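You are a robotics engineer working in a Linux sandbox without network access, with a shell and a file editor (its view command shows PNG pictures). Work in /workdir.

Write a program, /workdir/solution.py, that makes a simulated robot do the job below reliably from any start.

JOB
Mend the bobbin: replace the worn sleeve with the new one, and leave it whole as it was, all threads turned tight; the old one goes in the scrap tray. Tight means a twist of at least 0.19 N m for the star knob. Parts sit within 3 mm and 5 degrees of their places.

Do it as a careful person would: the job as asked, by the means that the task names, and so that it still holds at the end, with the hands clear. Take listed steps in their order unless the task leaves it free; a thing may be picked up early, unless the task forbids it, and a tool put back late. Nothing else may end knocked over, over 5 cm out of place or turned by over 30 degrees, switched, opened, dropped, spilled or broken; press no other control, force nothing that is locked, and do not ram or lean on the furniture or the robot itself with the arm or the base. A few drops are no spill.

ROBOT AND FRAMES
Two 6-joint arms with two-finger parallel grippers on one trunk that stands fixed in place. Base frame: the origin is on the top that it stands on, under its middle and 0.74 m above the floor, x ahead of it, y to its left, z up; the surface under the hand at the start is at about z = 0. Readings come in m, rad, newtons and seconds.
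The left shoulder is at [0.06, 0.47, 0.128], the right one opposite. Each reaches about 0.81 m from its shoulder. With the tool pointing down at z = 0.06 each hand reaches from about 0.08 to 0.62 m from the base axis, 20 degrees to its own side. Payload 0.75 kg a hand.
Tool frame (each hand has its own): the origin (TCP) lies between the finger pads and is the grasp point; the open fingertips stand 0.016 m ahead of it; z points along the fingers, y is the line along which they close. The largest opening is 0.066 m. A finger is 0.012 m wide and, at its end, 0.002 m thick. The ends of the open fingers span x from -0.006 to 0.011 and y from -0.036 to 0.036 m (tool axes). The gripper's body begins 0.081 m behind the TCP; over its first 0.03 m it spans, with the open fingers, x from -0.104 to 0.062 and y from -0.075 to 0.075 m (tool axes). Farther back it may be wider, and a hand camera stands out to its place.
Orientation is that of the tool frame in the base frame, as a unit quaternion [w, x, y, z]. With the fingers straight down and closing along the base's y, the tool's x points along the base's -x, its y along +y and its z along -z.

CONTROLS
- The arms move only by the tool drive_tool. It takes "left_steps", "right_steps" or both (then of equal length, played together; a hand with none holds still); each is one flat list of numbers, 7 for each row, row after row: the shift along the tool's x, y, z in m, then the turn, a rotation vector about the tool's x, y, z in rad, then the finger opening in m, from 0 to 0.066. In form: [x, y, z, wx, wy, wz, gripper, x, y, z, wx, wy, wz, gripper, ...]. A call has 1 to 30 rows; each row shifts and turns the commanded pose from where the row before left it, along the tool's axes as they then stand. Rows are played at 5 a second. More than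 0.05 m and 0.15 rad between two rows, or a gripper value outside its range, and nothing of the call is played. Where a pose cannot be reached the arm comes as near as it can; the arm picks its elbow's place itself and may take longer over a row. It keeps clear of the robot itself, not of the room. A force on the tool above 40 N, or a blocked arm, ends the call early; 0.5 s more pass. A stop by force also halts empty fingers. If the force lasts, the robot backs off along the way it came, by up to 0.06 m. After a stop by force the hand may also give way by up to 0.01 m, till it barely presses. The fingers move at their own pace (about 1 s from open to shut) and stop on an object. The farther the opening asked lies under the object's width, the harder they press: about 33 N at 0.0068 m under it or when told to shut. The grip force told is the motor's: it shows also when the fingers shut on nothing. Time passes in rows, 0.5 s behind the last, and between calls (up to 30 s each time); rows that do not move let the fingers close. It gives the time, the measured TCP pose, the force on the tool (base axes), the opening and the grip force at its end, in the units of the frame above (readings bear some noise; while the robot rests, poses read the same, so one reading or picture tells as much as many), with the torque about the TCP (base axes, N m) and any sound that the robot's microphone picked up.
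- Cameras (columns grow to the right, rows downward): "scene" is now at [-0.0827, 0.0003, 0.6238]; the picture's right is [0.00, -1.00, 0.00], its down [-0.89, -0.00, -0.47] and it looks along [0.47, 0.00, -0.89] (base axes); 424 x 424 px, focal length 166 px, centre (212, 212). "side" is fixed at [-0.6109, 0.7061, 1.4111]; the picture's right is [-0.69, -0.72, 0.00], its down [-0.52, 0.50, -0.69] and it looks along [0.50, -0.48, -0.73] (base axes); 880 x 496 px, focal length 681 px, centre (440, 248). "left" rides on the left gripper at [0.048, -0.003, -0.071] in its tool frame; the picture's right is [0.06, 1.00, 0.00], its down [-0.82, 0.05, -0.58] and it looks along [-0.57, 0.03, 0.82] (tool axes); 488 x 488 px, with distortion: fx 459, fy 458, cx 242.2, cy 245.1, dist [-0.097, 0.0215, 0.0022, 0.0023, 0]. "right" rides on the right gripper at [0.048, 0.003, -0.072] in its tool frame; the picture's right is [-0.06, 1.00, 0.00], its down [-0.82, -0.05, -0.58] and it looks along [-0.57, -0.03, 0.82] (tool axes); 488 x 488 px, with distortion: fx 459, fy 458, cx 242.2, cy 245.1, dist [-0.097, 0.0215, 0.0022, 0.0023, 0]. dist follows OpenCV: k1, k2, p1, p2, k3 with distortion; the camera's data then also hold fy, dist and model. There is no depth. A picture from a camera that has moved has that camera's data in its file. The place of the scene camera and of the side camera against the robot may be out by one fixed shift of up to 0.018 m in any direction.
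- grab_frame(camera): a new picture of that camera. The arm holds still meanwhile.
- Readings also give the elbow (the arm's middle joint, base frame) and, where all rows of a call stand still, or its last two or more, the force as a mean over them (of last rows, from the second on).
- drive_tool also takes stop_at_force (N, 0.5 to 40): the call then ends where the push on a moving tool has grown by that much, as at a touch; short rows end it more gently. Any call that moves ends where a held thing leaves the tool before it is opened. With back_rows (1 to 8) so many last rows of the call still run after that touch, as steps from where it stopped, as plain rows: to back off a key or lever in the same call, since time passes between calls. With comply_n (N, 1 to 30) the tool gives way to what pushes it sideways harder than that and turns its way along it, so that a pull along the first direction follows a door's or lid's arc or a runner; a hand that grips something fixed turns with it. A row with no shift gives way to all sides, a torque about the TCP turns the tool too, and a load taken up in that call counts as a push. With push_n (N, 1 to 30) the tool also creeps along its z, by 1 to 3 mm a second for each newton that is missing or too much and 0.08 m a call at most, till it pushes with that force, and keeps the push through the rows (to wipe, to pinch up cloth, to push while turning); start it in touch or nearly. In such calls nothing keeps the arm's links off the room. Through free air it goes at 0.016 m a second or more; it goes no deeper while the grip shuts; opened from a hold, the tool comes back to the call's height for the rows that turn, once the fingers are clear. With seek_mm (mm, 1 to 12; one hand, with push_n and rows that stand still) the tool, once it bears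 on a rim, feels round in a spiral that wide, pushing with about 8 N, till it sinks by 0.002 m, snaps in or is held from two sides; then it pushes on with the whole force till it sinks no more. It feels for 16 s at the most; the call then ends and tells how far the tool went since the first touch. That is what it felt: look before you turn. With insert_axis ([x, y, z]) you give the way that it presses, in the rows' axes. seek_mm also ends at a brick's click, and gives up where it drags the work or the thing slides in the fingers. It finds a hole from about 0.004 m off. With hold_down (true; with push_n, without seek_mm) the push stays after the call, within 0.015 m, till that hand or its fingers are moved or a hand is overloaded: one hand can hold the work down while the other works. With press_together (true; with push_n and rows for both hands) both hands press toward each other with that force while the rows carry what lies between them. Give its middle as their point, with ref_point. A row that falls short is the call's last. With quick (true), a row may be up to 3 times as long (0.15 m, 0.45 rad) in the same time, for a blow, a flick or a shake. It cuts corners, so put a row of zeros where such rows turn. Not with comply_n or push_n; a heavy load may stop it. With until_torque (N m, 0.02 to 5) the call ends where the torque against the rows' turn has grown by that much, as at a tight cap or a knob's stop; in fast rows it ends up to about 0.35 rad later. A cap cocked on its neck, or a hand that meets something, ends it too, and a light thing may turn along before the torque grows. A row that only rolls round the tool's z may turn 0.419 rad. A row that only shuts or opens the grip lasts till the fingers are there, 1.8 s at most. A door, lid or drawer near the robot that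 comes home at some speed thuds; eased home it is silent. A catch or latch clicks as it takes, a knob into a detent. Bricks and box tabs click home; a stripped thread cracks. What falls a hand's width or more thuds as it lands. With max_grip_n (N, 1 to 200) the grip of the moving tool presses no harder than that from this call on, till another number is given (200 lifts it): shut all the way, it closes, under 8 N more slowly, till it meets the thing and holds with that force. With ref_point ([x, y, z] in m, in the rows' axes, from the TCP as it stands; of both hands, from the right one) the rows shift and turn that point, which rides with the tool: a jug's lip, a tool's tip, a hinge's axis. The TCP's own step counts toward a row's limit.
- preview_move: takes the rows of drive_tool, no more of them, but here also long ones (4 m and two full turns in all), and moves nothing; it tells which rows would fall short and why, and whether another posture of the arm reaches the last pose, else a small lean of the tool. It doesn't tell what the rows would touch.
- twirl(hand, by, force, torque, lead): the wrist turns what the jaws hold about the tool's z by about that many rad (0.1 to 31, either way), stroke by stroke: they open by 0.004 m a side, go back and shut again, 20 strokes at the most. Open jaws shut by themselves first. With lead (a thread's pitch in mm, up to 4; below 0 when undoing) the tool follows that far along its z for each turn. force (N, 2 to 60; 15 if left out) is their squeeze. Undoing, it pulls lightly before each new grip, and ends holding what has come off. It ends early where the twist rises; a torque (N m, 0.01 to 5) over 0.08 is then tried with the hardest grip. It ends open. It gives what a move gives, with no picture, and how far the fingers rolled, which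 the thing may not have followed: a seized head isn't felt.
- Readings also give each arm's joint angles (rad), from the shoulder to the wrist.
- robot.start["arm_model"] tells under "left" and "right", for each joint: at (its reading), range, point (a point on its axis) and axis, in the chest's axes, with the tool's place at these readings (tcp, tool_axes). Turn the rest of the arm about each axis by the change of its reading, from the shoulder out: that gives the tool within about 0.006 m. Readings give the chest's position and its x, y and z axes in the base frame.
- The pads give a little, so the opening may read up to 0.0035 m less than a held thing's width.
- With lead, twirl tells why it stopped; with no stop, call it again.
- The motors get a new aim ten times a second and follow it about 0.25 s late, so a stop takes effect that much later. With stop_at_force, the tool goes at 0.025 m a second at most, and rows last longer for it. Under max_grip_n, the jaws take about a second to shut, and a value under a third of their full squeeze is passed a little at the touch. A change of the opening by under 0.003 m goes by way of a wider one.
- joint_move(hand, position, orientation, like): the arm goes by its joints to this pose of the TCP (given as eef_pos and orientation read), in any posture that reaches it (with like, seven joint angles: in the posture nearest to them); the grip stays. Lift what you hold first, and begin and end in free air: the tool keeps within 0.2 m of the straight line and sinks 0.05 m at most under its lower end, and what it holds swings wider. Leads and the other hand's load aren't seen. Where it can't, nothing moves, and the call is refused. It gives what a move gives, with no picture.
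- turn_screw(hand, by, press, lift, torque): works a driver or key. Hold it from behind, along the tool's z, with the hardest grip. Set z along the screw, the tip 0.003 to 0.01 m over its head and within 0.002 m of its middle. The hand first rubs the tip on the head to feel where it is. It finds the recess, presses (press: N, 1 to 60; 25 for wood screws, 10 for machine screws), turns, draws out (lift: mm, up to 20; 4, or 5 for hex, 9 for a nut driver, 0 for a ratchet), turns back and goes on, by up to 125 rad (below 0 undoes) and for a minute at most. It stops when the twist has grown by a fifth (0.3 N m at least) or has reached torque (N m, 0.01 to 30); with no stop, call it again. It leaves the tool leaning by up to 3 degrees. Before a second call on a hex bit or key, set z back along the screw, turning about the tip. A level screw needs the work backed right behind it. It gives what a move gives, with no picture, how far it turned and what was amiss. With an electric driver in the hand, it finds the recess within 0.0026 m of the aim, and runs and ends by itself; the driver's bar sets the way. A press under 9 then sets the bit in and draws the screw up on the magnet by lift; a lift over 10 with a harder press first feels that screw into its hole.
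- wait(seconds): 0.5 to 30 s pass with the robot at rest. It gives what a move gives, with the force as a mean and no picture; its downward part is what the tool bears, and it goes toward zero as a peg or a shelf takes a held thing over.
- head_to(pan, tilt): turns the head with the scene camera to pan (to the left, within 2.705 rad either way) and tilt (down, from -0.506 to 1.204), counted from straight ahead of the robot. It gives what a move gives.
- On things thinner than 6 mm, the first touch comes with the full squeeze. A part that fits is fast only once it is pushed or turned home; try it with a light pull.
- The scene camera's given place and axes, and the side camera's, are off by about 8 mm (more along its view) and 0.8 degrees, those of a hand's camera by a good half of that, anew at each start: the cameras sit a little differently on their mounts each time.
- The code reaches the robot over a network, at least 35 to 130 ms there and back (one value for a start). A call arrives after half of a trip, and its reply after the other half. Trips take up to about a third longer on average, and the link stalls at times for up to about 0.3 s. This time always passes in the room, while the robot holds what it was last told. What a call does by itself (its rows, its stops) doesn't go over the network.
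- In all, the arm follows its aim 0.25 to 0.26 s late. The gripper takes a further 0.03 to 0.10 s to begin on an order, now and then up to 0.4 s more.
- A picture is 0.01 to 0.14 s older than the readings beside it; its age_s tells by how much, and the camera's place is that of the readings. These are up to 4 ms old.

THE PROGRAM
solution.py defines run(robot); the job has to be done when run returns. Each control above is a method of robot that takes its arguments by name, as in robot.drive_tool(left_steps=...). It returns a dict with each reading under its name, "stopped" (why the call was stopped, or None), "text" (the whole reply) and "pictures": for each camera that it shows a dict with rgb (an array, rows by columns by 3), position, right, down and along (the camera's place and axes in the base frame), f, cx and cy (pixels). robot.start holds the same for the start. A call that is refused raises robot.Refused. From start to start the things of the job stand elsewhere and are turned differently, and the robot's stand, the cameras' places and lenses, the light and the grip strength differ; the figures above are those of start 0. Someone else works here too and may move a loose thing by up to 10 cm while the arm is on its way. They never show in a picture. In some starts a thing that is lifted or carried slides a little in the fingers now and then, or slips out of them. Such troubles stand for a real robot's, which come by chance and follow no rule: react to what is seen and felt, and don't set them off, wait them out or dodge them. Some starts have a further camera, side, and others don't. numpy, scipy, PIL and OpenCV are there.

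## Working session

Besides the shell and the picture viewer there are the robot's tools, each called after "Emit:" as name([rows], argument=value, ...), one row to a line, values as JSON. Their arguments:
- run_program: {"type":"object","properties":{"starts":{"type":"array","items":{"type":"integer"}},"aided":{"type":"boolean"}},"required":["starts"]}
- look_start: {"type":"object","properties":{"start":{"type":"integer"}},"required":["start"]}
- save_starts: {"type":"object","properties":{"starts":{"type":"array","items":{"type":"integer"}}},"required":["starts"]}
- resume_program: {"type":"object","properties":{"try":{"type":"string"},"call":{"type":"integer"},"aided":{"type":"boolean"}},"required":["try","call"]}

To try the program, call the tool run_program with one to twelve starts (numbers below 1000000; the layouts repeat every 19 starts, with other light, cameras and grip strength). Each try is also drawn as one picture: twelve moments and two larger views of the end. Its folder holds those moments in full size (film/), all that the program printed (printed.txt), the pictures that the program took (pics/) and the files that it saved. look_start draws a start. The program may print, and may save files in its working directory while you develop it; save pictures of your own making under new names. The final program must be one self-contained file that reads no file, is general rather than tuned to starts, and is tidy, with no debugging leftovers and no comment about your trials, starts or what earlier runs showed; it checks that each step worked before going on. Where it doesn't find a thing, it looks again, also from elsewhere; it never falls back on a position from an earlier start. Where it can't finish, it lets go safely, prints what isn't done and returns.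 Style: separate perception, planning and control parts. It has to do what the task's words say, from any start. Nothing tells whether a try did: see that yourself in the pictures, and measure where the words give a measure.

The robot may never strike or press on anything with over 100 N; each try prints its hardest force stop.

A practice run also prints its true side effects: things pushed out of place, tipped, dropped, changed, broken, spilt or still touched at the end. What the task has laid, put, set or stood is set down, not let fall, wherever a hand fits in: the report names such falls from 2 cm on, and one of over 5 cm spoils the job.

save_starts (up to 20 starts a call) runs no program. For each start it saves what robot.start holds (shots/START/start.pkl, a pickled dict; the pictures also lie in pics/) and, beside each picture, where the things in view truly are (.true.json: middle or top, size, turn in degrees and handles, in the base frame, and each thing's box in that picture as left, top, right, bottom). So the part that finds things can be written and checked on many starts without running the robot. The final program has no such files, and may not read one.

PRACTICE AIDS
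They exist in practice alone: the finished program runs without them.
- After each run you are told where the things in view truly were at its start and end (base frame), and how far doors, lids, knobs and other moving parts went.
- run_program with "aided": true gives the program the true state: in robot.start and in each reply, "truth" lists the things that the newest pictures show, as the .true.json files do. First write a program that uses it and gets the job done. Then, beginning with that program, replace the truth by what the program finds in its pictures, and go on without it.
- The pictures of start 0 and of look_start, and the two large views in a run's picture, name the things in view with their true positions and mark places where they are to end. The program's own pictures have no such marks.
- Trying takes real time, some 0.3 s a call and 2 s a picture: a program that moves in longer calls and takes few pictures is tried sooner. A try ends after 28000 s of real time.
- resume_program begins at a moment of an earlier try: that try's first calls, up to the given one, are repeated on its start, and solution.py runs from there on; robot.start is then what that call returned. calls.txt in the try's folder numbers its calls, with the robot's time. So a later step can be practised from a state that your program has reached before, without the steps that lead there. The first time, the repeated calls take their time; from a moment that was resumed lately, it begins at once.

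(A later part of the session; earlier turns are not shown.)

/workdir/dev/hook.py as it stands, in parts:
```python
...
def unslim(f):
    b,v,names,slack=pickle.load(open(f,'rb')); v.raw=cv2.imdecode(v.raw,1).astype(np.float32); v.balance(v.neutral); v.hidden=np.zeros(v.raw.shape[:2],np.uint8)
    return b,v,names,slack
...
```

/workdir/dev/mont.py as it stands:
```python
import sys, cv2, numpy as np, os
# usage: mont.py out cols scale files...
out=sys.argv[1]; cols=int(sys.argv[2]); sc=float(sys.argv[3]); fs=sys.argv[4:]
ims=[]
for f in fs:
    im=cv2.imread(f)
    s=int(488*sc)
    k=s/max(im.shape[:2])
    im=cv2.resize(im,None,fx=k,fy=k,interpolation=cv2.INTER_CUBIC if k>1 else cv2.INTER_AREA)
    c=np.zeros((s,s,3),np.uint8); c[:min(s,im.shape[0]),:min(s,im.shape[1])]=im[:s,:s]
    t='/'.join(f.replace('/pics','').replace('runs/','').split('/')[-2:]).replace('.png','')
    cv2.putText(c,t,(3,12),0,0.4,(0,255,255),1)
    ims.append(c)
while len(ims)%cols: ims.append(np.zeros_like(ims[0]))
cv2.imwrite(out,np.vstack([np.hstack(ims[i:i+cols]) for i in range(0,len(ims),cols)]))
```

```bash
cd /workdir; sed -n '/checkpoint free/,$p' runs/010_start0/log.txt | cut -c1-200 | sed 's/stand+worn+knob/swk/'; python3 dev/mont.py pics/m.png 5 0.8 $(ls runs/010_start0/fit/*.jpg | tail -25)
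```

```text
=== checkpoint free at call 94
   fit right 95 knob 0.56 n=91 each [0.56] |u| 0.7 [-0.3 -0.4 -0.5][-0.2 -0.6 -0.1] 0.22s
      knob: [ 0.2191 -0.0279  0.144 ] tilt 0.61 yaw 169 | in right: [ 1.8 -0.2 28.3] ax [-0.011  0.014 -1.   ] | true [0.215, -0.029, 0.144] tilt 0 yaw 80.0
[96] t=196.1 right rows 10 sum [  0.1   1.2 -35.2] roll 0.00 g 0.0  -> [0.2156, -0.0287, 0.1787] j7 -2.728 F [0.4, -1.4, -4.7] T [0.2, -0.15, 0.0] op 0.0431 22.6 
   fit right 97 knob 0.56 n=91 each [0.56] |u| 0.2 [-0.1 -0.1  0. ][-0.1  0.1  0.1] 0.12s
      knob: [ 0.2189 -0.028   0.1662] tilt 0.31 yaw 169 | in right: [ 1.9 -0.2 28.3] ax [-0.013  0.014 -1.   ] | true [0.215, -0.029, 0.167] tilt 0 yaw 80.0
   fit right 97 stand+worn 0.68 n=118 each [0.71, 0.67] |u| 0.8 [ 0.2 -0.  -0.2][-0.   0.  -0.1] [ 0.2 -0.  -0.3][-0.1  0.  -0. ] 0.06s
      stand: [ 0.2194 -0.0277  0.0665] tilt 0.02 yaw -0  | true [0.215, -0.029, 0.067] tilt 0 yaw -90.0
      worn: [ 0.2194 -0.0276  0.074 ] tilt 0.04 yaw -0 | in stand: [ 0.   0.1 30. ] ax [-0.  0.  1.] | true [0.215, -0.029, 0.074] tilt 0 yaw -90.0
[98] t=203.4 right rows 30 sum [-156.6   -8.8  109. ] roll -0.20 g 0.0  -> [0.1109, -0.1496, 0.0755] j7 -2.717 F [-0.7, -6.9, -2.8] T [0.19, -0.09, 0.05] op 0.0431 23.3 
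[99] t=204.8 right rows 4 sum [13.8 -5.8 -0.2] roll 0.00 g 0.0  -> [0.113, -0.1334, 0.0756] j7 -2.717 F [-0.2, -7.0, -2.0] T [0.25, -0.08, 0.03] op 0.0431 21.9 
   fit right 100 knob 0.56 n=91 each [0.56] |u| 0.3 [ 0.1  0.1 -0.1][ 0.2 -0.2 -0. ] 0.22s
      knob: [ 0.1145 -0.1317  0.0633] tilt 0.20 yaw -180 | in right: [ 1.7 -0.2 28.4] ax [-0.009  0.015 -1.   ] | true [0.112, -0.135, 0.063] tilt 0 yaw 90.0
[101] t=206.8 right rows 6 sum [-4.3 -3.2 41.4] roll -0.00 g 0.0  -> [0.1105, -0.1332, 0.0378] j7 -2.702 F [0.3, 0.7, 2.5] T [-0.26, 0.05, -0.04] op 0.0431 22.6 
[102] t=208.0 right rows 3 sum [-3.2  2.1  1.5] roll 0.00 g 0.0  -> [0.11, -0.1354, 0.0358] j7 -2.712 F [0.1, 0.4, 1.6] T [0.14, -0.11, 0.04] op 0.0431 22.9 
[103] t=209.8 right rows 6 sum [ 2.4  0.3 10.5] roll 0.00 g 0.0  -> [0.1116, -0.1351, 0.0283] j7 -2.712 F [0.1, 0.0, 12.5] T [-0.12, 0.32, 0.02] op 0.0431 22.5 
[104] t=212.2 right rows 3 sum [0. 0. 0.] roll 0.00 g 0.066 {'max_grip_n': 25} -> [0.1114, -0.1352, 0.0283] j7 -2.714 F [-0.7, 1.9, 0.0] T [-0.15, -0.03, 0.05] op 0.066 0.0 
[105] t=214.4 right rows 8 sum [  1.9   2.3 -60.7] roll 0.00 g 0.066  -> [0.112, -0.1377, 0.077] j7 -2.712 F [0.1, 0.7, -5.3] T [0.29, 0.01, -0.06] op 0.066 0.0 
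   fit right 106 knob 0.72 n=109 each [0.72] |u| 0.3 [ 0.2 -0.1  0.4][-0.2 -0.1  0. ] 0.06s
      knob: [ 0.1139 -0.1336  0.0162] tilt 0.11 yaw -180  | true [0.111, -0.137, 0.016] tilt 0 yaw 91.0
[107] t=221.2 right rows 30 sum [ 127.1  137.3 -100.2] roll 1.69 g 0.066  -> [0.2622, -0.2381, 0.1863] j7 -1.602 F [0.3, 1.8, -5.4] T [0.22, -0.11, 0.03] op 0.066 0.0 
[108] t=227.8 right rows 30 sum [180.6 -16.5 -98.9] roll 1.81 g 0.066  -> [0.2897, -0.4137, 0.2934] j7 -0.417 F [-0.4, 0.1, -4.8] T [0.09, -0.19, 0.02] op 0.066 0.1 
[109] t=231.6 right rows 16 sum [ 50.8 -43.3 -34.5] roll 0.72 g 0.066  -> [0.2563, -0.4705, 0.3298] j7 0.054 F [1.5, 0.1, -3.0] T [0.06, -0.24, 0.04] op 0.066 0.0 
=== checkpoint aside at call 109
[110] t=238.5 left rows 30 sum [ -40.9 -313.7  133.6] roll -0.33 g 0.066  -> [0.333, 0.1374, 0.2426] j7 1.066 F [-7.6, 8.0, -3.9] T [0.21, 0.1, -0.06] op 0.0661 0.0 
[111] t=242.5 left rows 17 sum [119.4 -91.4 155.1] roll -0.25 g 0.066  -> [0.2165, -0.0293, 0.1623] j7 1.587 F [-6.1, 12.2, -4.1] T [-0.14, -0.18, 0.09] op 0.0661 0.1 
   fit left 112 stand+worn 0.79 n=232 each [0.75, 0.85] |u| 1.6 [-1.9 -1.6 -4.7][ 0.8 -1.2  1.3] [-2.7 -2.  -4.9][ 0.8 -1.3  1.3] 0.09s
      stand: [ 0.2169 -0.0275  0.0665] tilt 0.03 yaw 0  | true [0.215, -0.029, 0.067] tilt 0 yaw -90.0
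      worn: [ 0.2169 -0.0274  0.0739] tilt 0.05 yaw 0 | in stand: [ 0.   0.1 29.9] ax [-0.     0.001  1.   ] | true [0.215, -0.029, 0.074] tilt 0 yaw -90.0
[113] t=244.3 left rows 5 sum [-6.6  1.4 15.8] roll 0.01 g 0.066  -> [0.2161, -0.0304, 0.1348] j7 1.548 F [7.4, -12.5, -0.4] T [-0.06, 0.04, 0.01] op 0.0661 0.0 
[114] t=245.5 left rows 3 sum [ 4.7  0.6 -3.4] roll -0.00 g 0.066  -> [0.2136, -0.0315, 0.1405] j7 1.559 F [8.2, -13.4, 0.3] T [0.12, 0.16, -0.1] op 0.0661 0.1 
   fit left 115 stand+worn 0.76 n=226 each [0.71, 0.83] |u| 1.2 [-0.1  0.1  0. ][-0. -0.  0.] [-0.3  0.1 -0.2][-0.  -0.1  0. ] 0.06s
      stand: [ 0.217  -0.0276  0.0665] tilt 0.02 yaw 0  | true [0.215, -0.029, 0.067] tilt 0 yaw -90.0
      worn: [ 0.2169 -0.0275  0.0738] tilt 0.05 yaw 0 | in stand: [-0.   0.1 29.8] ax [-0.     0.001  1.   ] | true [0.215, -0.029, 0.074] tilt 0 yaw -90.0
[116] t=246.9 left rows 3 sum [-7.1  0.  11.2] roll -0.01 g 0.066  -> [0.2125, -0.0313, 0.135] j7 1.546 F [1.6, -3.5, 0.8] T [0.03, -0.07, 0.02] op 0.0661 0.0 
[117] t=248.9 left rows 7 sum [-20.9   0.2  34.3] roll 0.00 g 0.066  -> [0.2134, -0.0307, 0.1025] j7 1.487 F [1.4, -1.8, 3.3] T [0.25, 0.0, -0.1] op 0.0661 0.1 
[118] t=250.1 left rows 3 sum [-3.8  0.3  6.6] roll -0.01 g 0.066  -> [0.2138, -0.0307, 0.0939] j7 1.485 F [0.3, 0.3, 2.4] T [0.06, -0.05, -0.01] op 0.0661 0.0 
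   fit left 119 stand+worn 0.68 n=143 each [0.58, 0.76] |u| 1.5 [0.2 0.2 0.5][-0.1 -0.   0. ] [0.1 0.1 0.2][-0.1 -0.  -0. ] 0.07s
      stand: [ 0.2175 -0.0278  0.0666] tilt 0.03 yaw 0  | true [0.215, -0.029, 0.067] tilt 0 yaw -90.0
      worn: [ 0.2174 -0.0277  0.0737] tilt 0.05 yaw 0 | in stand: [-0.   0.1 29.7] ax [-0.  0.  1.] | true [0.215, -0.029, 0.074] tilt 0 yaw -90.0
[120] t=252.1 left rows 3 sum [0. 0. 0.] roll 0.00 g 0.0 {'max_grip_n': 25} -> [0.2135, -0.0303, 0.0935] j7 1.484 F [-2.4, 5.3, 3.3] T [-0.11, -0.18, 0.05] op 0.0523 20.3 
   fit left 121 worn 0.51 n=64 each [0.51] |u| 0.1 [ 0.1  0.2 -0.1][-0.1 -0.  -0. ] 0.11s
      worn: [ 0.2171 -0.0277  0.0735] tilt 0.29 yaw 0 | in left: [-35.3  -0.2  58.7] ax [ 0.515  0.007 -0.857] | true [0.215, -0.029, 0.074] tilt 0 yaw -90.0
=== checkpoint gripped at call 121
[122] t=255.1 left rows 11 sum [ 19.2  -0.3 -34.6] roll 0.01 g 0.0  -> [0.2135, -0.0307, 0.1088] j7 1.518 F [2.4, -8.0, -12.0] T [-0.36, -0.14, 0.12] op 0.052 20.3 
   fit left 123 worn 0.53 n=64 each [0.53] |u| 0.4 [ 0.3  0.1 -0.5][-0.1 -0.1 -0. ] 0.12s
      worn: [ 0.2171 -0.0273  0.0886] tilt 0.56 yaw -0 | in left: [-35.9  -0.3  59. ] ax [ 0.515  0.01  -0.857] | true [0.215, -0.029, 0.089] tilt 0 yaw -91.0
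   fit left 123 stand 0.68 n=62 each [0.68] |u| 0.6 [-0.1 -0.   0.2][-0.  -0.  -0.1] 0.05s
      stand: [ 0.2175 -0.0278  0.0666] tilt 0.03 yaw 0  | true [0.215, -0.029, 0.067] tilt 0 yaw -90.0
[124] t=257.9 left rows 10 sum [  7.8   0.2 -13.5] roll -0.00 g 0.0  -> [0.2136, -0.0311, 0.127] j7 1.553 F [0.1, -5.0, -11.9] T [-0.38, -0.09, 0.09] op 0.0519 20.1 
   fit left 125 worn 0.55 n=63 each [0.55] |u| 0.3 [ 0.5 -0.  -0.5][-0.  -0.2 -0. ] 0.10s
      worn: [ 0.2173 -0.0269  0.1062] tilt 1.27 yaw -1 | in left: [-36.5  -0.6  59.1] ax [ 0.518  0.013 -0.856] | true [0.215, -0.029, 0.107] tilt 0 yaw -91.0
   fit left 125 stand 0.50 n=71 each [0.5] |u| 0.8 [-0.1  0.2  0.1][-0. -0. -0.] 0.05s
      stand: [ 0.2172 -0.0276  0.0666] tilt 0.04 yaw 0  | true [0.215, -0.029, 0.067] tilt 0 yaw -90.0
[126] t=260.6 left rows 9 sum [  8.9   0.6 -15.9] roll -0.00 g 0.0  -> [0.2133, -0.0311, 0.1465] j7 1.581 F [-0.4, -3.2, -10.8] T [-0.42, -0.13, 0.11] op 0.052 20.0 
   fit left 127 worn 0.56 n=64 each [0.56] |u| 0.3 [ 0.5  0.  -0.4][-0.1 -0.3 -0. ] 0.11s
      worn: [ 0.2175 -0.0261  0.1253] tilt 1.55 yaw -1 | in left: [-37.   -0.8  59.2] ax [ 0.52   0.017 -0.854] | true [0.215, -0.029, 0.126] tilt 1 yaw -92.0
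   fit left 127 stand 0.43 n=51 each [0.43] |u| 0.6 [-0.2  0.1 -0. ][-0. -0.  0.] 0.05s
      stand: [ 0.217  -0.0274  0.0665] tilt 0.04 yaw 0  | true [0.215, -0.029, 0.067] tilt 0 yaw -90.0
[128] t=263.1 left rows 8 sum [  6.4  -0.  -10. ] roll -0.00 g 0.0  -> [0.2143, -0.0308, 0.1706] j7 1.62 F [-5.1, 7.1, -8.9] T [-0.37, -0.34, 0.06] op 0.0525 20.4 
   fit left 129 worn 0.52 n=79 each [0.52] |u| 0.9 [ 0.5 -0.9 -0.6][-1.2 -0.1 -0. ] 0.11s
      worn: [ 0.2187 -0.0253  0.1483] tilt 0.99 yaw -2 | in left: [-37.3  -1.9  59.7] ax [ 0.513  0.036 -0.858] | true [0.216, -0.028, 0.15] tilt 2 yaw -93.0
   fit left 129 stand 0.39 n=48 each [0.39] |u| 0.3 [ 0.  -0.  -0.1][ 0. -0.  0.] 0.05s
      stand: [ 0.2171 -0.0274  0.0666] tilt 0.05 yaw 0  | true [0.215, -0.029, 0.067] tilt 0 yaw -90.0
=== checkpoint pulled at call 129
    left joint err deg [-1.03 -0.1  -0.21  1.38  1.15 -1.38] mount [ 2.9 -3.5 -4.9] [0.1  0.45 0.28] sd [0.6 0.6 0.6] cam in tool [ 0.0532 -0.0008 -0.0739] bias [  0. -15.  -5.   1.   5.   4.]
    right joint err deg [-0.98 -0.2   0.26  2.11 -0.37 -3.37] mount [ 0.6 -0.7 -3.4] [ 0.07 -0.3   0.12] sd [0.4 0.4 0.5] cam in tool [ 0.0505  0.0038 -0.0741] bias [ -5.  -4. -18.  -3.   8.   4.]
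[130] t=270.4 left rows 30 sum [-40.1 222.5 -56.4] roll 0.45 g 0.0  -> [0.2165, 0.2054, 0.216] j7 0.873 F [6.3, -7.3, -0.1] T [-0.18, -0.1, 0.1] op 0.0521 19.3 
[131] t=272.8 left rows 9 sum [-52.8  -7.1  91.5] roll 0.00 g 0.0  -> [0.2172, 0.2069, 0.1169] j7 0.759 F [1.8, -2.1, 2.7] T [0.12, 0.21, -0.02] op 0.0521 19.5 
   fit left 132 worn 0.40 n=110 each [0.4] |u| 0.7 [ 0.4  0.  -1.2][ 0.1  0.2 -0. ] 0.13s
      worn: [0.219  0.209  0.0933] tilt 0.42 yaw -30 | in left: [-38.2  -2.   60.5] ax [ 0.511  0.032 -0.859] | true [0.218, 0.207, 0.093] tilt 2 yaw -120.0
[133] t=274.8 left rows 6 sum [-16.1  -2.4  33.5] roll 0.01 g 0.0  -> [0.216, 0.2065, 0.0798] j7 0.709 F [0.6, -1.6, 2.7] T [0.14, 0.1, -0.14] op 0.0521 19.6 
[134] t=276.9 left rows 7 sum [-5.2  0.8 10.5] roll 0.00 g 0.0  -> [0.2134, 0.2073, 0.0718] j7 0.7 F [-0.9, 2.6, 12.7] T [0.02, 0.12, 0.03] op 0.0521 19.8 
[135] t=279.1 left rows 3 sum [0. 0. 0.] roll 0.00 g 0.066 {'max_grip_n': 25} -> [0.2133, 0.2073, 0.0718] j7 0.7 F [-0.3, -0.2, -0.1] T [-0.05, 0.01, 0.04] op 0.066 0.2 
[136] t=281.3 left rows 8 sum [ 30.2   1.3 -52. ] roll 0.00 g 0.066  -> [0.2117, 0.2092, 0.1178] j7 0.754 F [-0.4, 0.2, -4.9] T [-0.18, -0.12, 0.06] op 0.066 0.1 
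   fit left 137 worn 0.82 n=144 each [0.82] |u| 0.6 [-1.3  0.1  0. ][ 0.1 -0.1 -0. ] 0.06s
      worn: [0.2143 0.2087 0.0484] tilt 0.22 yaw -30  | true [0.215, 0.207, 0.048] tilt 0 yaw -121.0
=== checkpoint scrapped at call 137
[138] t=288.0 left rows 30 sum [ -99.8 -185.6  -95.3] roll 1.24 g 0.066  -> [0.2036, -0.0024, 0.2] j7 0.026 F [-2.9, 13.1, -4.8] T [-0.21, 0.02, 0.01] op 0.066 0.0 
   fit left 139 stand 0.77 n=148 each [0.77] |u| 1.6 [ 1.9  1.8 -1.7][ 0.1 -0.2  0. ] 0.05s
      stand: [ 0.2175 -0.0275  0.0664] tilt 0.07 yaw -0  | true [0.215, -0.029, 0.067] tilt 0 yaw -90.0
[140] t=292.8 left rows 20 sum [  5.5 -30.4  12.9] roll -1.01 g 0.066  -> [0.1774, -0.0208, 0.1874] j7 1.091 F [-3.2, 13.5, -5.0] T [0.03, 0.07, -0.05] op 0.066 0.0 
   fit left 141 stand 0.74 n=163 each [0.74] |u| 1.1 [ 0.2 -0.9  0.3][-0.1 -0.1 -0. ] 0.05s
      stand: [ 0.2175 -0.0277  0.0665] tilt 0.07 yaw -0  | true [0.215, -0.029, 0.067] tilt 0 yaw -90.0
[142] t=299.6 left rows 30 sum [32.3 46.8  5. ] roll 1.01 g 0.066  -> [0.1933, 0.0347, 0.159] j7 0.024 F [3.0, -10.3, 0.9] T [0.2, 0.01, 0.0] op 0.066 0.1 
[143] t=301.0 left rows 4 sum [0. 0. 0.] roll 0.00 g 0.066  -> [0.1932, 0.0349, 0.1588] j7 0.024 F [2.0, -8.5, 0.9] T [0.2, 0.01, -0.05] op 0.066 0.1 
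   fit left 144 stand 0.69 n=133 each [0.69] |u| 1.0 [ 1.1 -0.7  0.7][-0.  -0.2  0.1] 0.06s
      stand: [ 0.2169 -0.0274  0.0665] tilt 0.08 yaw 0  | true [0.215, -0.029, 0.067] tilt 0 yaw -90.0
[145] t=304.6 left rows 14 sum [36.8 -3.3 33.5] roll 0.01 g 0.066  -> [0.189, 0.0456, 0.1102] j7 0.035 F [3.8, -9.7, -1.8] T [0.18, 0.11, 0.02] op 0.066 0.1 
   fit left 146 stand 0.67 n=147 each [0.67] |u| 0.7 [ 0.4 -0.6  0.4][-0.  -0.1 -0.1] 0.06s
      stand: [ 0.2169 -0.0274  0.0664] tilt 0.09 yaw 0  | true [0.215, -0.029, 0.067] tilt 0 yaw -90.0
[147] t=311.6 left rows 30 sum [  3.9 -16.7 -35.8] roll -1.17 g 0.066  -> [0.1894, 0.069, 0.1399] j7 1.005 F [-2.8, 6.5, -2.7] T [-0.08, -0.14, -0.01] op 0.066 0.1 
[148] t=318.2 left rows 30 sum [ 18.8 -46.7 -20.8] roll -1.34 g 0.066  -> [0.1944, 0.0325, 0.1877] j7 2.168 F [-3.4, 7.6, -2.2] T [-0.2, -0.05, 0.09] op 0.066 0.0 
[149] t=322.0 left rows 16 sum [ 53.4 -29.7  23.2] roll -0.21 g 0.066  -> [0.2133, -0.0304, 0.1962] j7 2.412 F [-3.7, 9.3, -3.7] T [-0.18, -0.02, 0.06] op 0.066 0.1 
   fit left 150 stand 0.84 n=154 each [0.84] |u| 1.5 [-2.2 -0.9 -0.4][-0.   0.1  0. ] 0.06s
      stand: [ 0.2174 -0.0277  0.0665] tilt 0.14 yaw 0  | true [0.215, -0.029, 0.067] tilt 0 yaw -90.0
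[151] t=328.8 left rows 30 sum [-220.9  -13.3 -174.1] roll 0.75 g 0.066  -> [0.3513, 0.2152, 0.2737] j7 1.297 F [7.7, -6.6, 2.9] T [-0.16, -0.12, 0.02] op 0.066 0.0 
[152] t=335.4 left rows 30 sum [-17.1 224.2 -91.5] roll 0.64 g 0.066  -> [0.2768, 0.4594, 0.328] j7 0.094 F [5.7, -1.3, 4.9] T [-0.07, -0.21, -0.01] op 0.066 0.1 
[153] t=337.2 left rows 6 sum [10.9 11.  -2.7] roll 0.04 g 0.066  -> [0.265, 0.4713, 0.3305] j7 0.016 F [5.4, -0.4, 6.0] T [0.04, -0.08, 0.04] op 0.066 0.0 
=== checkpoint bare at call 153
```

View /workdir/pics/m.png

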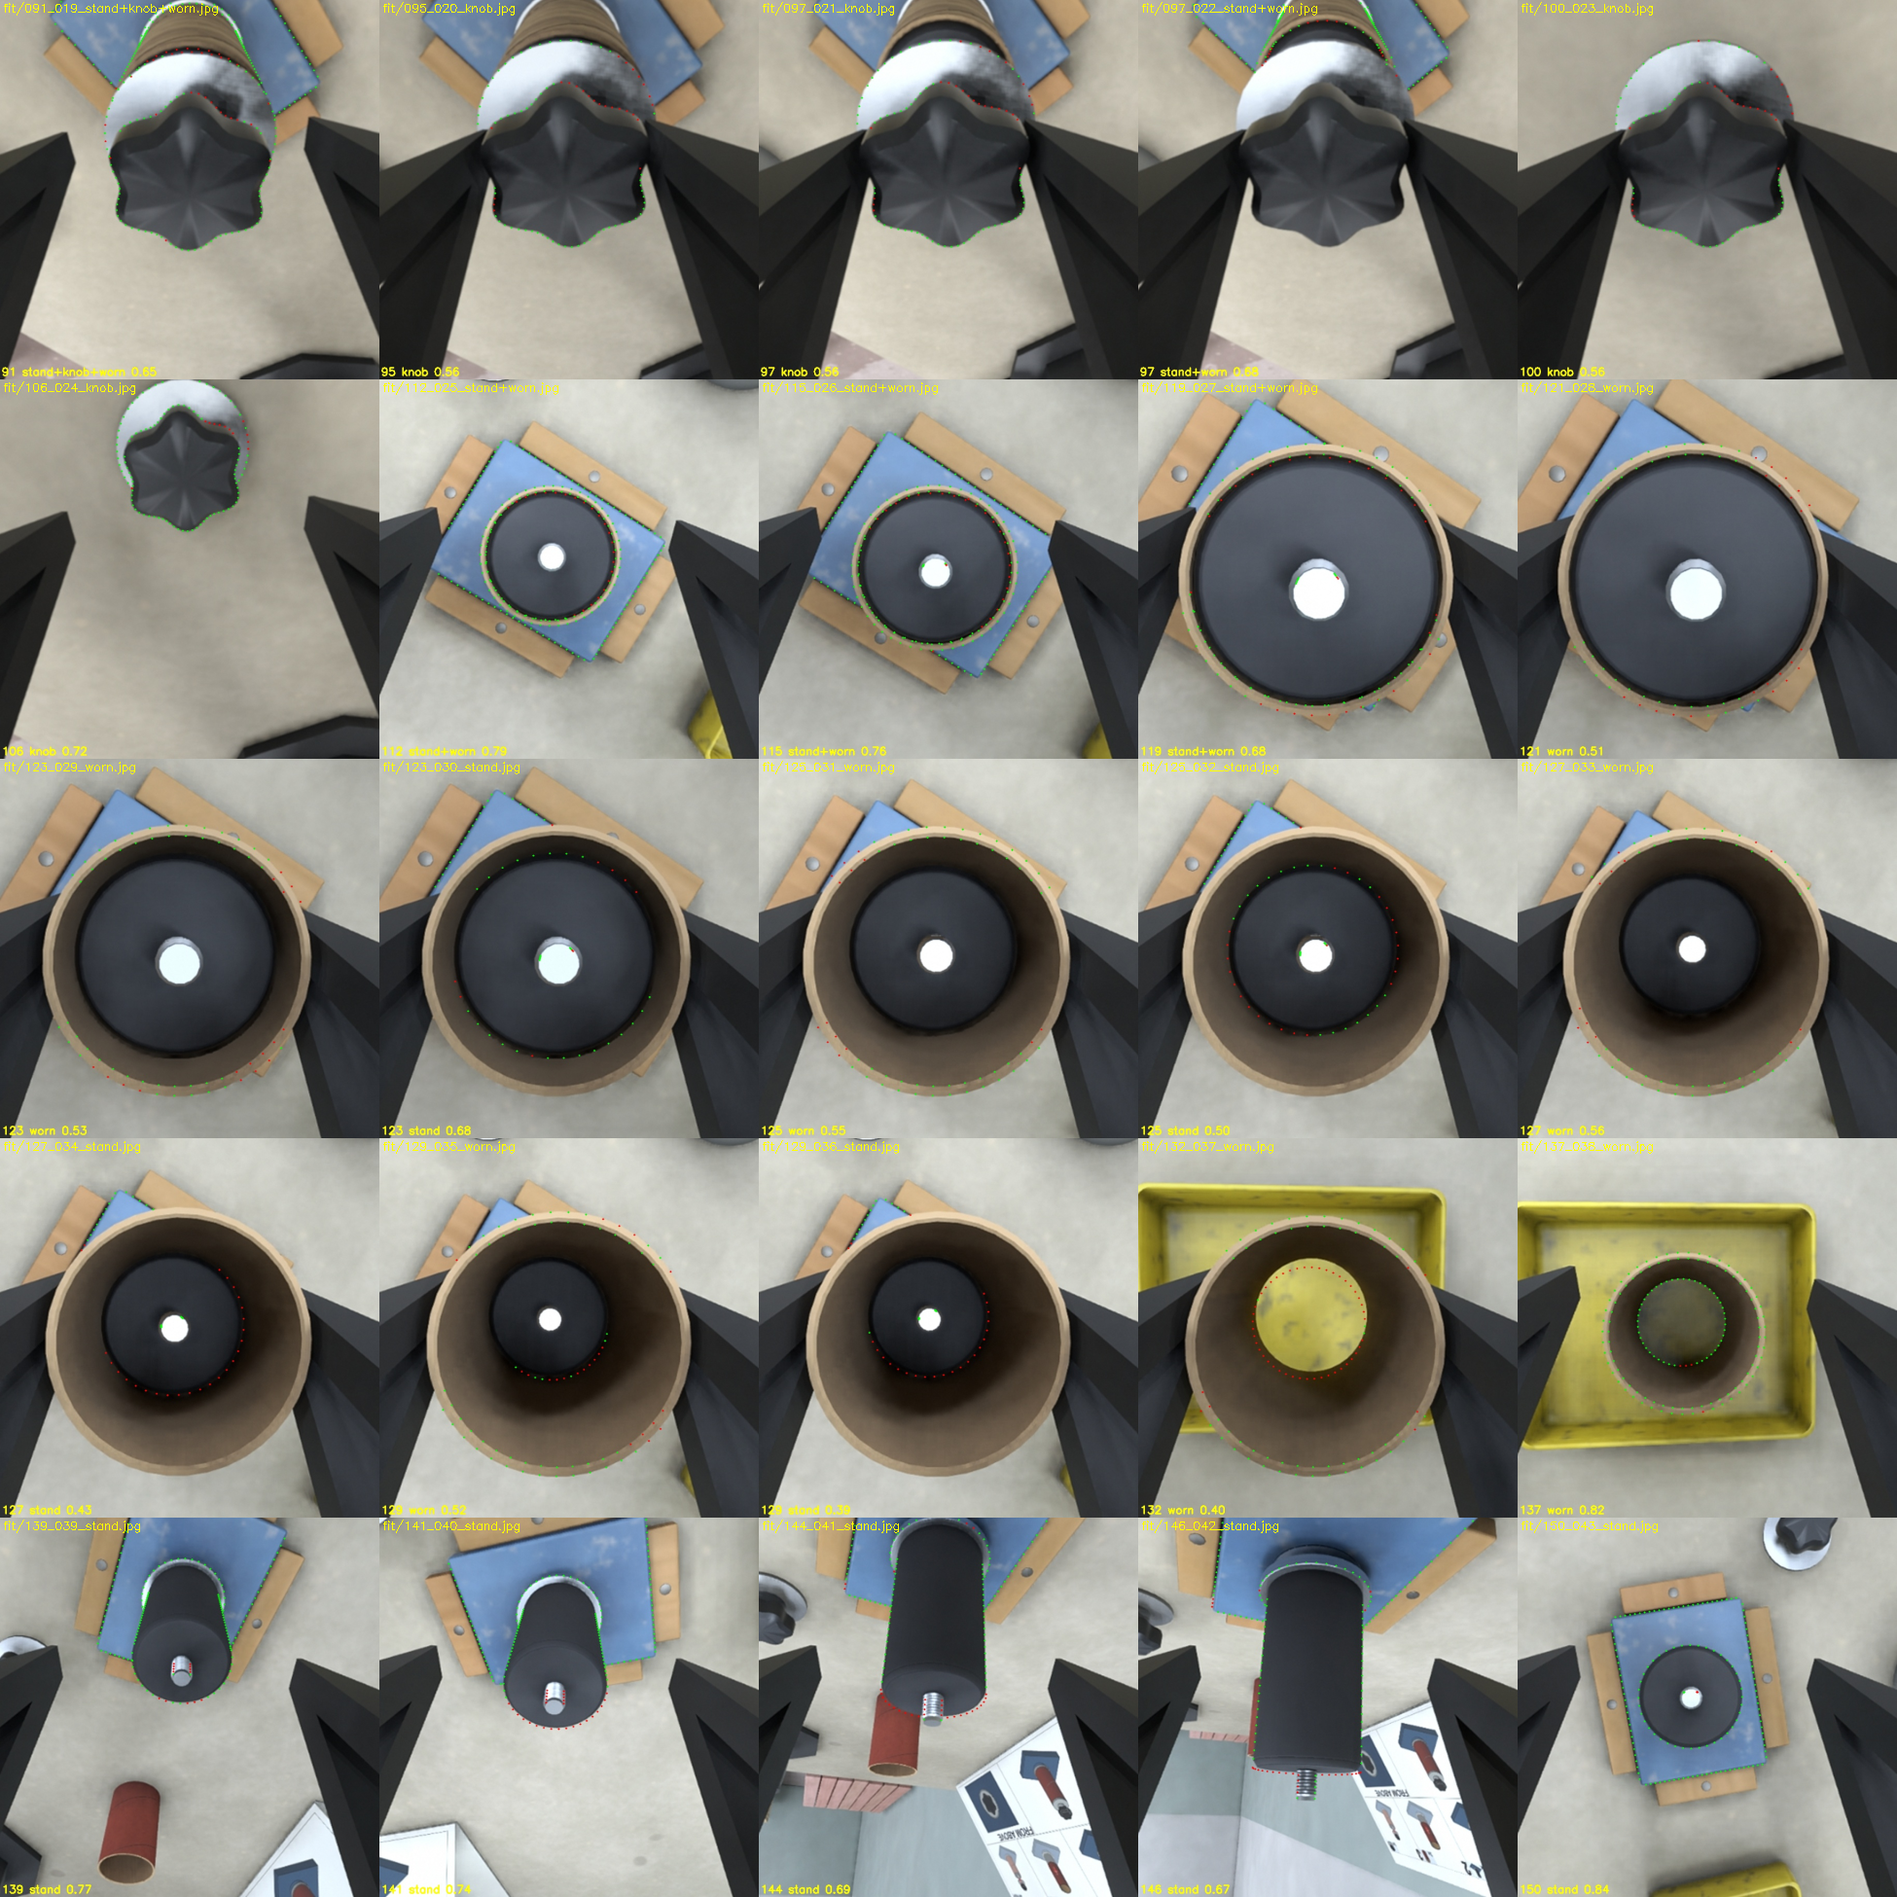

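```bash
cd /workdir; export OMP_NUM_THREADS=1 OPENBLAS_NUM_THREADS=1; cat > dev/t_z.py <<'E'
import sys,glob; sys.path.insert(0,'/workdir/dev')
from hook import *
def crop(n,x,y,w,h,k):
    b,v,names,sl=unslim(glob.glob(f'runs/010_start0/fit/{n}_*.pkl')[0])
    im=(np.clip(v.raw/255,0,1)**.6*255).astype(np.uint8)[y:y+h,x:x+w,::-1]
    return cv2.resize(im,None,fx=k,fy=k,interpolation=cv2.INTER_CUBIC)
cv2.imwrite('pics/m.png',np.vstack([np.hstack([crop(146,130,270,200,110,4),crop(146,130,10,200,110,4)]),np.hstack([crop(144,130,170,200,110,4),crop(119,130,200,200,110,4)])]))
E
python3 dev/t_z.py
```

```text
(no output)
```

View /workdir/pics/m.png

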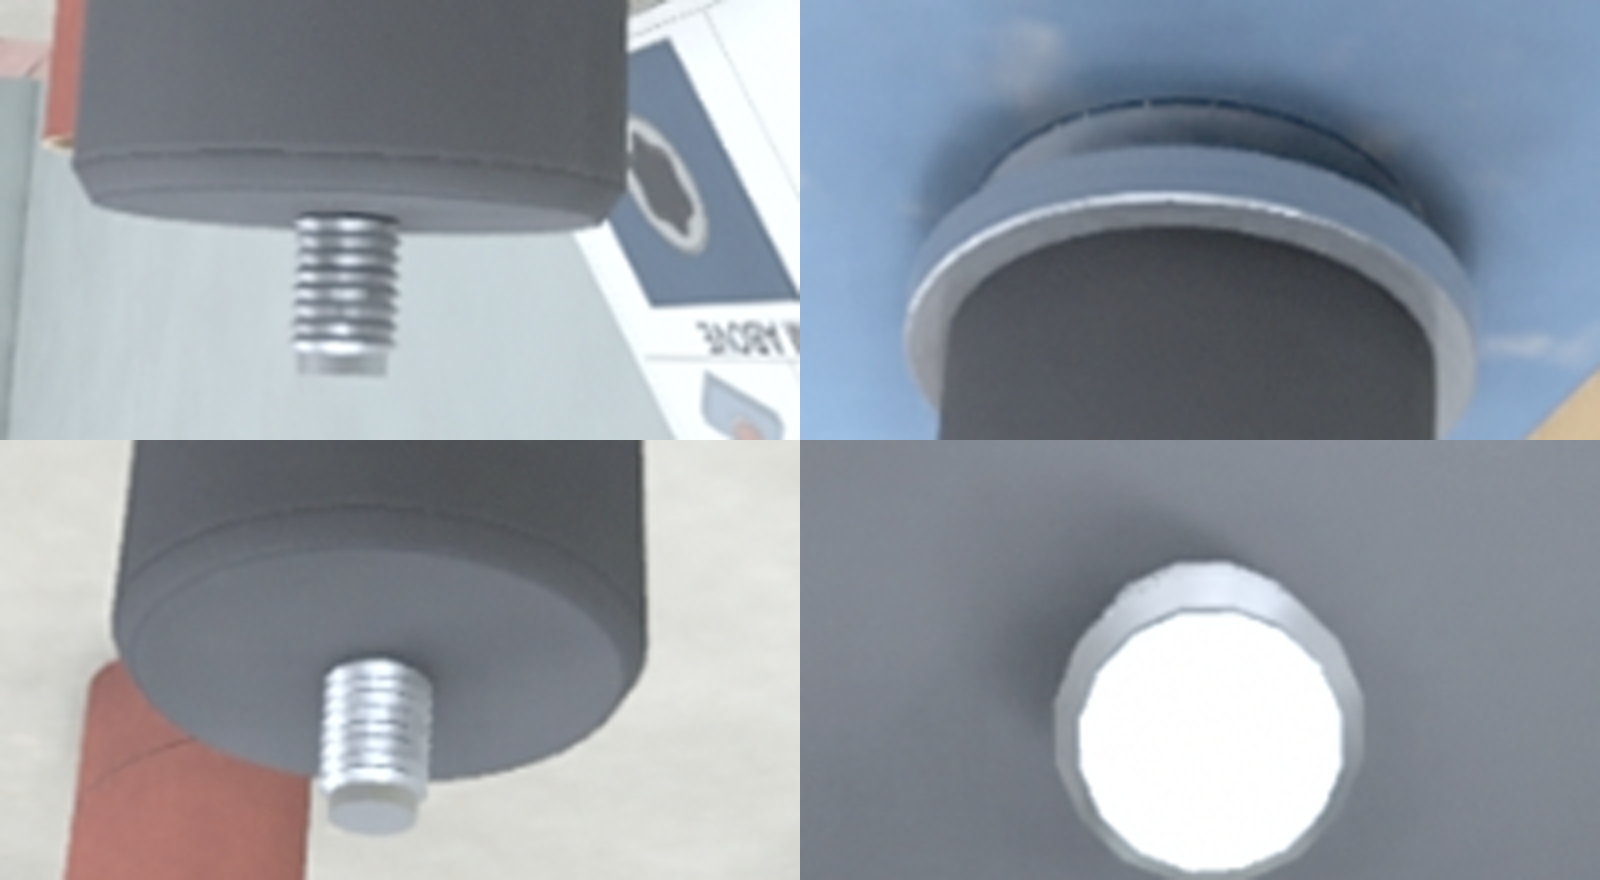

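```bash
cd /workdir; ls; ls dev dev/parts runs; wc -l dev/parts/*; cat solution.py; cat dev/hook.py; cat dev/build.sh dev/edit.py
```

```text
dev
pics
runs
shots
solution.py
start0
dev:
FG.json
G.json
__pycache__
build.sh
cal1.pkl
cal1.py
cal2.py
cal3.py
cal4.py
cal5.py
core.py
edit.py
ex.py
geo0.py
hook.py
kin.py
mont.py
parts
sag.py
t1.py
t2.py
t3.py
t4.py
t_m.py
t_survey.py
t_z.py
vis.py

dev/parts:
p0_base.py
p1_vision.py
p2_belief.py
p3_survey.py
p4_plan.py
p5_control.py
p6_job.py

runs:
002_start0
003_start0
004_start0
005_start0
006_start0
006_start11
006_start16
007_start0
008_start0
009_start0
010_start0
  157 dev/parts/p0_base.py
  303 dev/parts/p1_vision.py
  135 dev/parts/p2_belief.py
   94 dev/parts/p3_survey.py
  174 dev/parts/p4_plan.py
  130 dev/parts/p5_control.py
  159 dev/parts/p6_job.py
 1152 total
import sys; sys.path.insert(0,'/workdir/dev')
from hook import *
def run(robot):
    job=begin(robot); b=job.belief; P=job.planner
    job.prepare(); errors(job); save('ready')
    job.unscrew_knob(); arm=job.knob_arm(); save('free')
    job.hold(arm,'knob')
    arm.slide(shift(z=0.025)@arm.pose(),pace=0.005)
    v=job.check_hold(arm,'knob'); b.observe(v,'stand','worn')
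    job.set_down(arm,'knob',P.free_spot(arm.hand,'knob',inv(b.local['knob'])))
    arm.park(); save('aside')
    arm=job.arms['left']
    job.take_sleeve(arm,'worn',0.12); save('gripped')
    for k in range(4):
        arm.slide(shift(z=0.03)@arm.pose(),free=False,pace=0.006)
        v=job.check_hold(arm,'worn'); b.observe(v,'stand')
    save('pulled'); errors(job)
    job.set_down(arm,'worn',b.pose('tray')@shift(z=TRAY_FLOOR))
    save('scrapped')
    away=b.pose('stand')[:3,3]-arm.chain.shoulder
    for turn,tilt,back,h in ((0,0,.03,.2),(1,0,.04,.19),(0,-.5,.07,.16),(0,-.7,.08,.11),(3.14-.5,.54,0,.2)):
        arm.travel(headed(b.pose('stand'),np.arctan2(away[1],away[0])+turn)@shift(x=-back)@grip_pose(h,tilt))
        b.observe(arm.look(),'stand')
    arm.park(); save('bare')
"""Development wrapper: logs calls, draws fits, compares with the truth, saves checkpoints."""
import sys, os, pickle, time, builtins, traceback
sys.path.insert(0,'/workdir/dev')
import numpy as np, cv2
import core
from core import *
np.set_printoptions(precision=4,suppress=True,linewidth=200)
NAME={'stand':'bobbin stand','worn':'worn sleeve','new':'new sleeve','knob':'star knob','tray':'scrap tray'}
MID={'stand':0.0665,'worn':0.044,'new':0.044,'knob':0.016,'tray':0.0175}
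S=type('S',(),{})(); S.n=0; S.f=None; S.truth={}; S.job=None; S.k=0; S.t=0; S.last=None
def log(*a): builtins.print(*a,file=S.f,flush=True)
class Proxy:
    def __init__(s,robot): s.r=robot; s.start=robot.start; s.Refused=robot.Refused
    def __getattr__(s,name):
        fn=getattr(s.r,name)
        def call(**kw):
            out=fn(**kw); S.n+=1; S.t=out.get('time_s',S.t)
            for t in out.get('truth') or []:
                if 'centre' in t: S.truth[t['name']]=t
            if name=='drive_tool':
                h='left' if 'left_steps' in kw else 'right'; rows=np.array(kw[h+'_steps']).reshape(-1,7)
                opt={k:v for k,v in kw.items() if not k.endswith('_steps')}
                log(f'[{S.n}] t={S.t} {h} rows {len(rows)} sum {(rows[:,:3].sum(0)*1e3).round(1)} roll {rows[:,5].sum():.2f} g {rows[-1,6]} {opt or ""} -> {out[h+"_eef_pos"]} j7 {out[h+"_joint angles"][6]} F {out[h+"_force"]} T {out[h+"_ft_torque"]} op {out[h+"_opening"]} {out[h+"_grasp_force"]}', out['stopped'] or '')
            elif name!='grab_frame': log(f'[{S.n}] {name} {kw}')
            if name!='grab_frame':
                for l in out['text'].split('\n'):
                    if l and not l.startswith(('time_s','left','right','chest','head','truth')): log('      >>',l[:400])
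            return out
        return call
def overlay(view,fit,text,scale=1.5):
    im=cv2.resize(np.clip(view.raw,0,255).astype(np.uint8)[:,:,::-1],None,fx=scale,fy=scale,interpolation=cv2.INTER_CUBIC).copy()
    if fit is not None:
        for p,w in zip(fit.samples.pixel,fit.weight):
            cv2.circle(im,tuple(int(v) for v in np.round(((p+.5)*scale-.5)*8)),10 if view.camera!='scene' else 4,(0,255,0) if w>.3 else (0,0,255),-1,cv2.LINE_AA,3)
    cv2.putText(im,text,(3,int(im.shape[0]-8)),0,.7,(0,255,255),2)
    return im
def report(b,names):
    for n in names:
        if n in NAME and n in b.local:
            T=b.pose(n); c=apply(T,UP*MID[n]); t=S.truth.get(NAME[n]); par=b.parent[n]; L=b.local[n]
            sd=np.sqrt(np.diag(b.cov[b.block[n],b.block[n]]))
            log(f'      {n}: {c} tilt {np.degrees(lean(T)):.2f} yaw {np.degrees(heading(T)):.0f}',f'| in {par}: {(L[:3,3]*1e3).round(1)} ax {L[:3,2].round(3)}' if par else '', f'| true {t["centre"]} tilt {t["tilt"]} yaw {t["yaw"]}' if t else '')
def slim(view):
    import copy
    v=copy.copy(view); v.neutral=np.median((view.raw/np.maximum(view.rgb,1e-3)).reshape(-1,3),0); v.raw=cv2.imencode('.png',np.clip(view.raw+.5,0,255).astype(np.uint8))[1]; v.rgb=None; v.hidden=None
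    return v
def unslim(f):
    b,v,names,slack=pickle.load(open(f,'rb')); v.raw=cv2.imdecode(v.raw,1).astype(np.float32); v.balance(v.neutral); v.hidden=np.zeros(v.raw.shape[:2],np.uint8)
    return b,v,names,slack
_match=Belief.match; _observe=Belief.observe
def match(self,view,names,slack):
    t0=time.time(); pre=pickle.dumps((self,slim(view),names,slack)) if KEEP else None
    fit=_match(self,view,names,slack); S.k+=1; S.last=fit
    txt=f'{S.n} {"+".join(names)} '+(f'{fit.support:.2f}' if fit else 'none')
    os.makedirs('fit',exist_ok=True); stem=f'fit/{S.n:03d}_{S.k:03d}_{"+".join(names)}'
    cv2.imwrite(stem+'.jpg',overlay(view,fit,txt))
    if KEEP: open(stem+'.pkl','wb').write(pre)
    if fit:
        x=fit.evidence[2].reshape(-1,6)
        log(f'   fit {view.camera} {txt} n={len(fit.weight)} each',[round(float(fit.weight[fit.samples.owner==i].mean()),2) if (fit.samples.owner==i).any() else None for i in range(len(names))],f'|u| {np.linalg.norm(fit.u):.1f}',' '.join(f'{(r[:3]*1e3).round(1)}{np.degrees(r[3:]).round(1)}' for r in x),f'{time.time()-t0:.2f}s')
    else: log('   fit',view.camera,txt)
    return fit
def observe(self,view,*names,**kw):
    ok=_observe(self,view,*names,**kw); report(self,names)
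    if not ok: log('      NOT SEEN')
    return ok
KEEP=True
Belief.match=match; Belief.observe=observe
def save(tag):
    job=S.job; robot=job.robot
    def put(r):
        job.robot=r
        for a in job.arms.values(): a.robot=r
    put(None); pickle.dump((job,S.n,S.truth),open(f'ck_{tag}.pkl','wb')); put(robot); log(f'=== checkpoint {tag} at call {S.n}')
def begin(robot,resume=None):
    S.f=open('log.txt','w'); S.n=0; S.k=0; S.truth={}; robot=Proxy(robot)
    if resume:
        job,S.n,S.truth=pickle.load(open(resume,'rb')); job.robot=robot
        for a in job.arms.values(): a.robot=robot
    else:
        pickle.dump(robot.start,open('start_copy.pkl','wb'))
        for t in robot.start.get('truth') or []:
            if 'centre' in t: S.truth[t['name']]=t
        job=Job(robot)
    S.job=job
    return job
def errors(job):
    b=job.belief
    for h in HANDS:
        d=inv(b.given_mount[h])@b.local[h+' eye']; sd=np.sqrt(np.diag(b.cov))
        log('   ',h,'joint err deg',np.degrees(b.error[h]).round(2),'mount',(d[:3,3]*1e3).round(1),np.degrees(rotvec(d[:3,:3])).round(2),'sd',(sd[b.block[h+' eye']][:3]*1e3).round(1),'cam in tool',b.local[h+' eye'][:3,3],'bias',(job.arms[h].bias*1e3).round())
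#!/bin/sh
cd /workdir/dev && cat parts/p*.py > core.py
def sub(p,a,b):
    p='/workdir/dev/parts/'+[f for f in __import__('os').listdir('/workdir/dev/parts') if f.startswith(p)][0]
    s=open(p).read(); assert s.count(a)==1,(p,s.count(a),a); open(p,'w').write(s.replace(a,b))
def between(p,a,z,b):
    p='/workdir/dev/parts/'+[f for f in __import__('os').listdir('/workdir/dev/parts') if f.startswith(p)][0]
    s=open(p).read(); assert s.count(a)==1,(p,s.count(a),a); i=s.index(a); j=s.index(z,i+1) if z else len(s); open(p,'w').write(s[:i]+b+s[j:])
```

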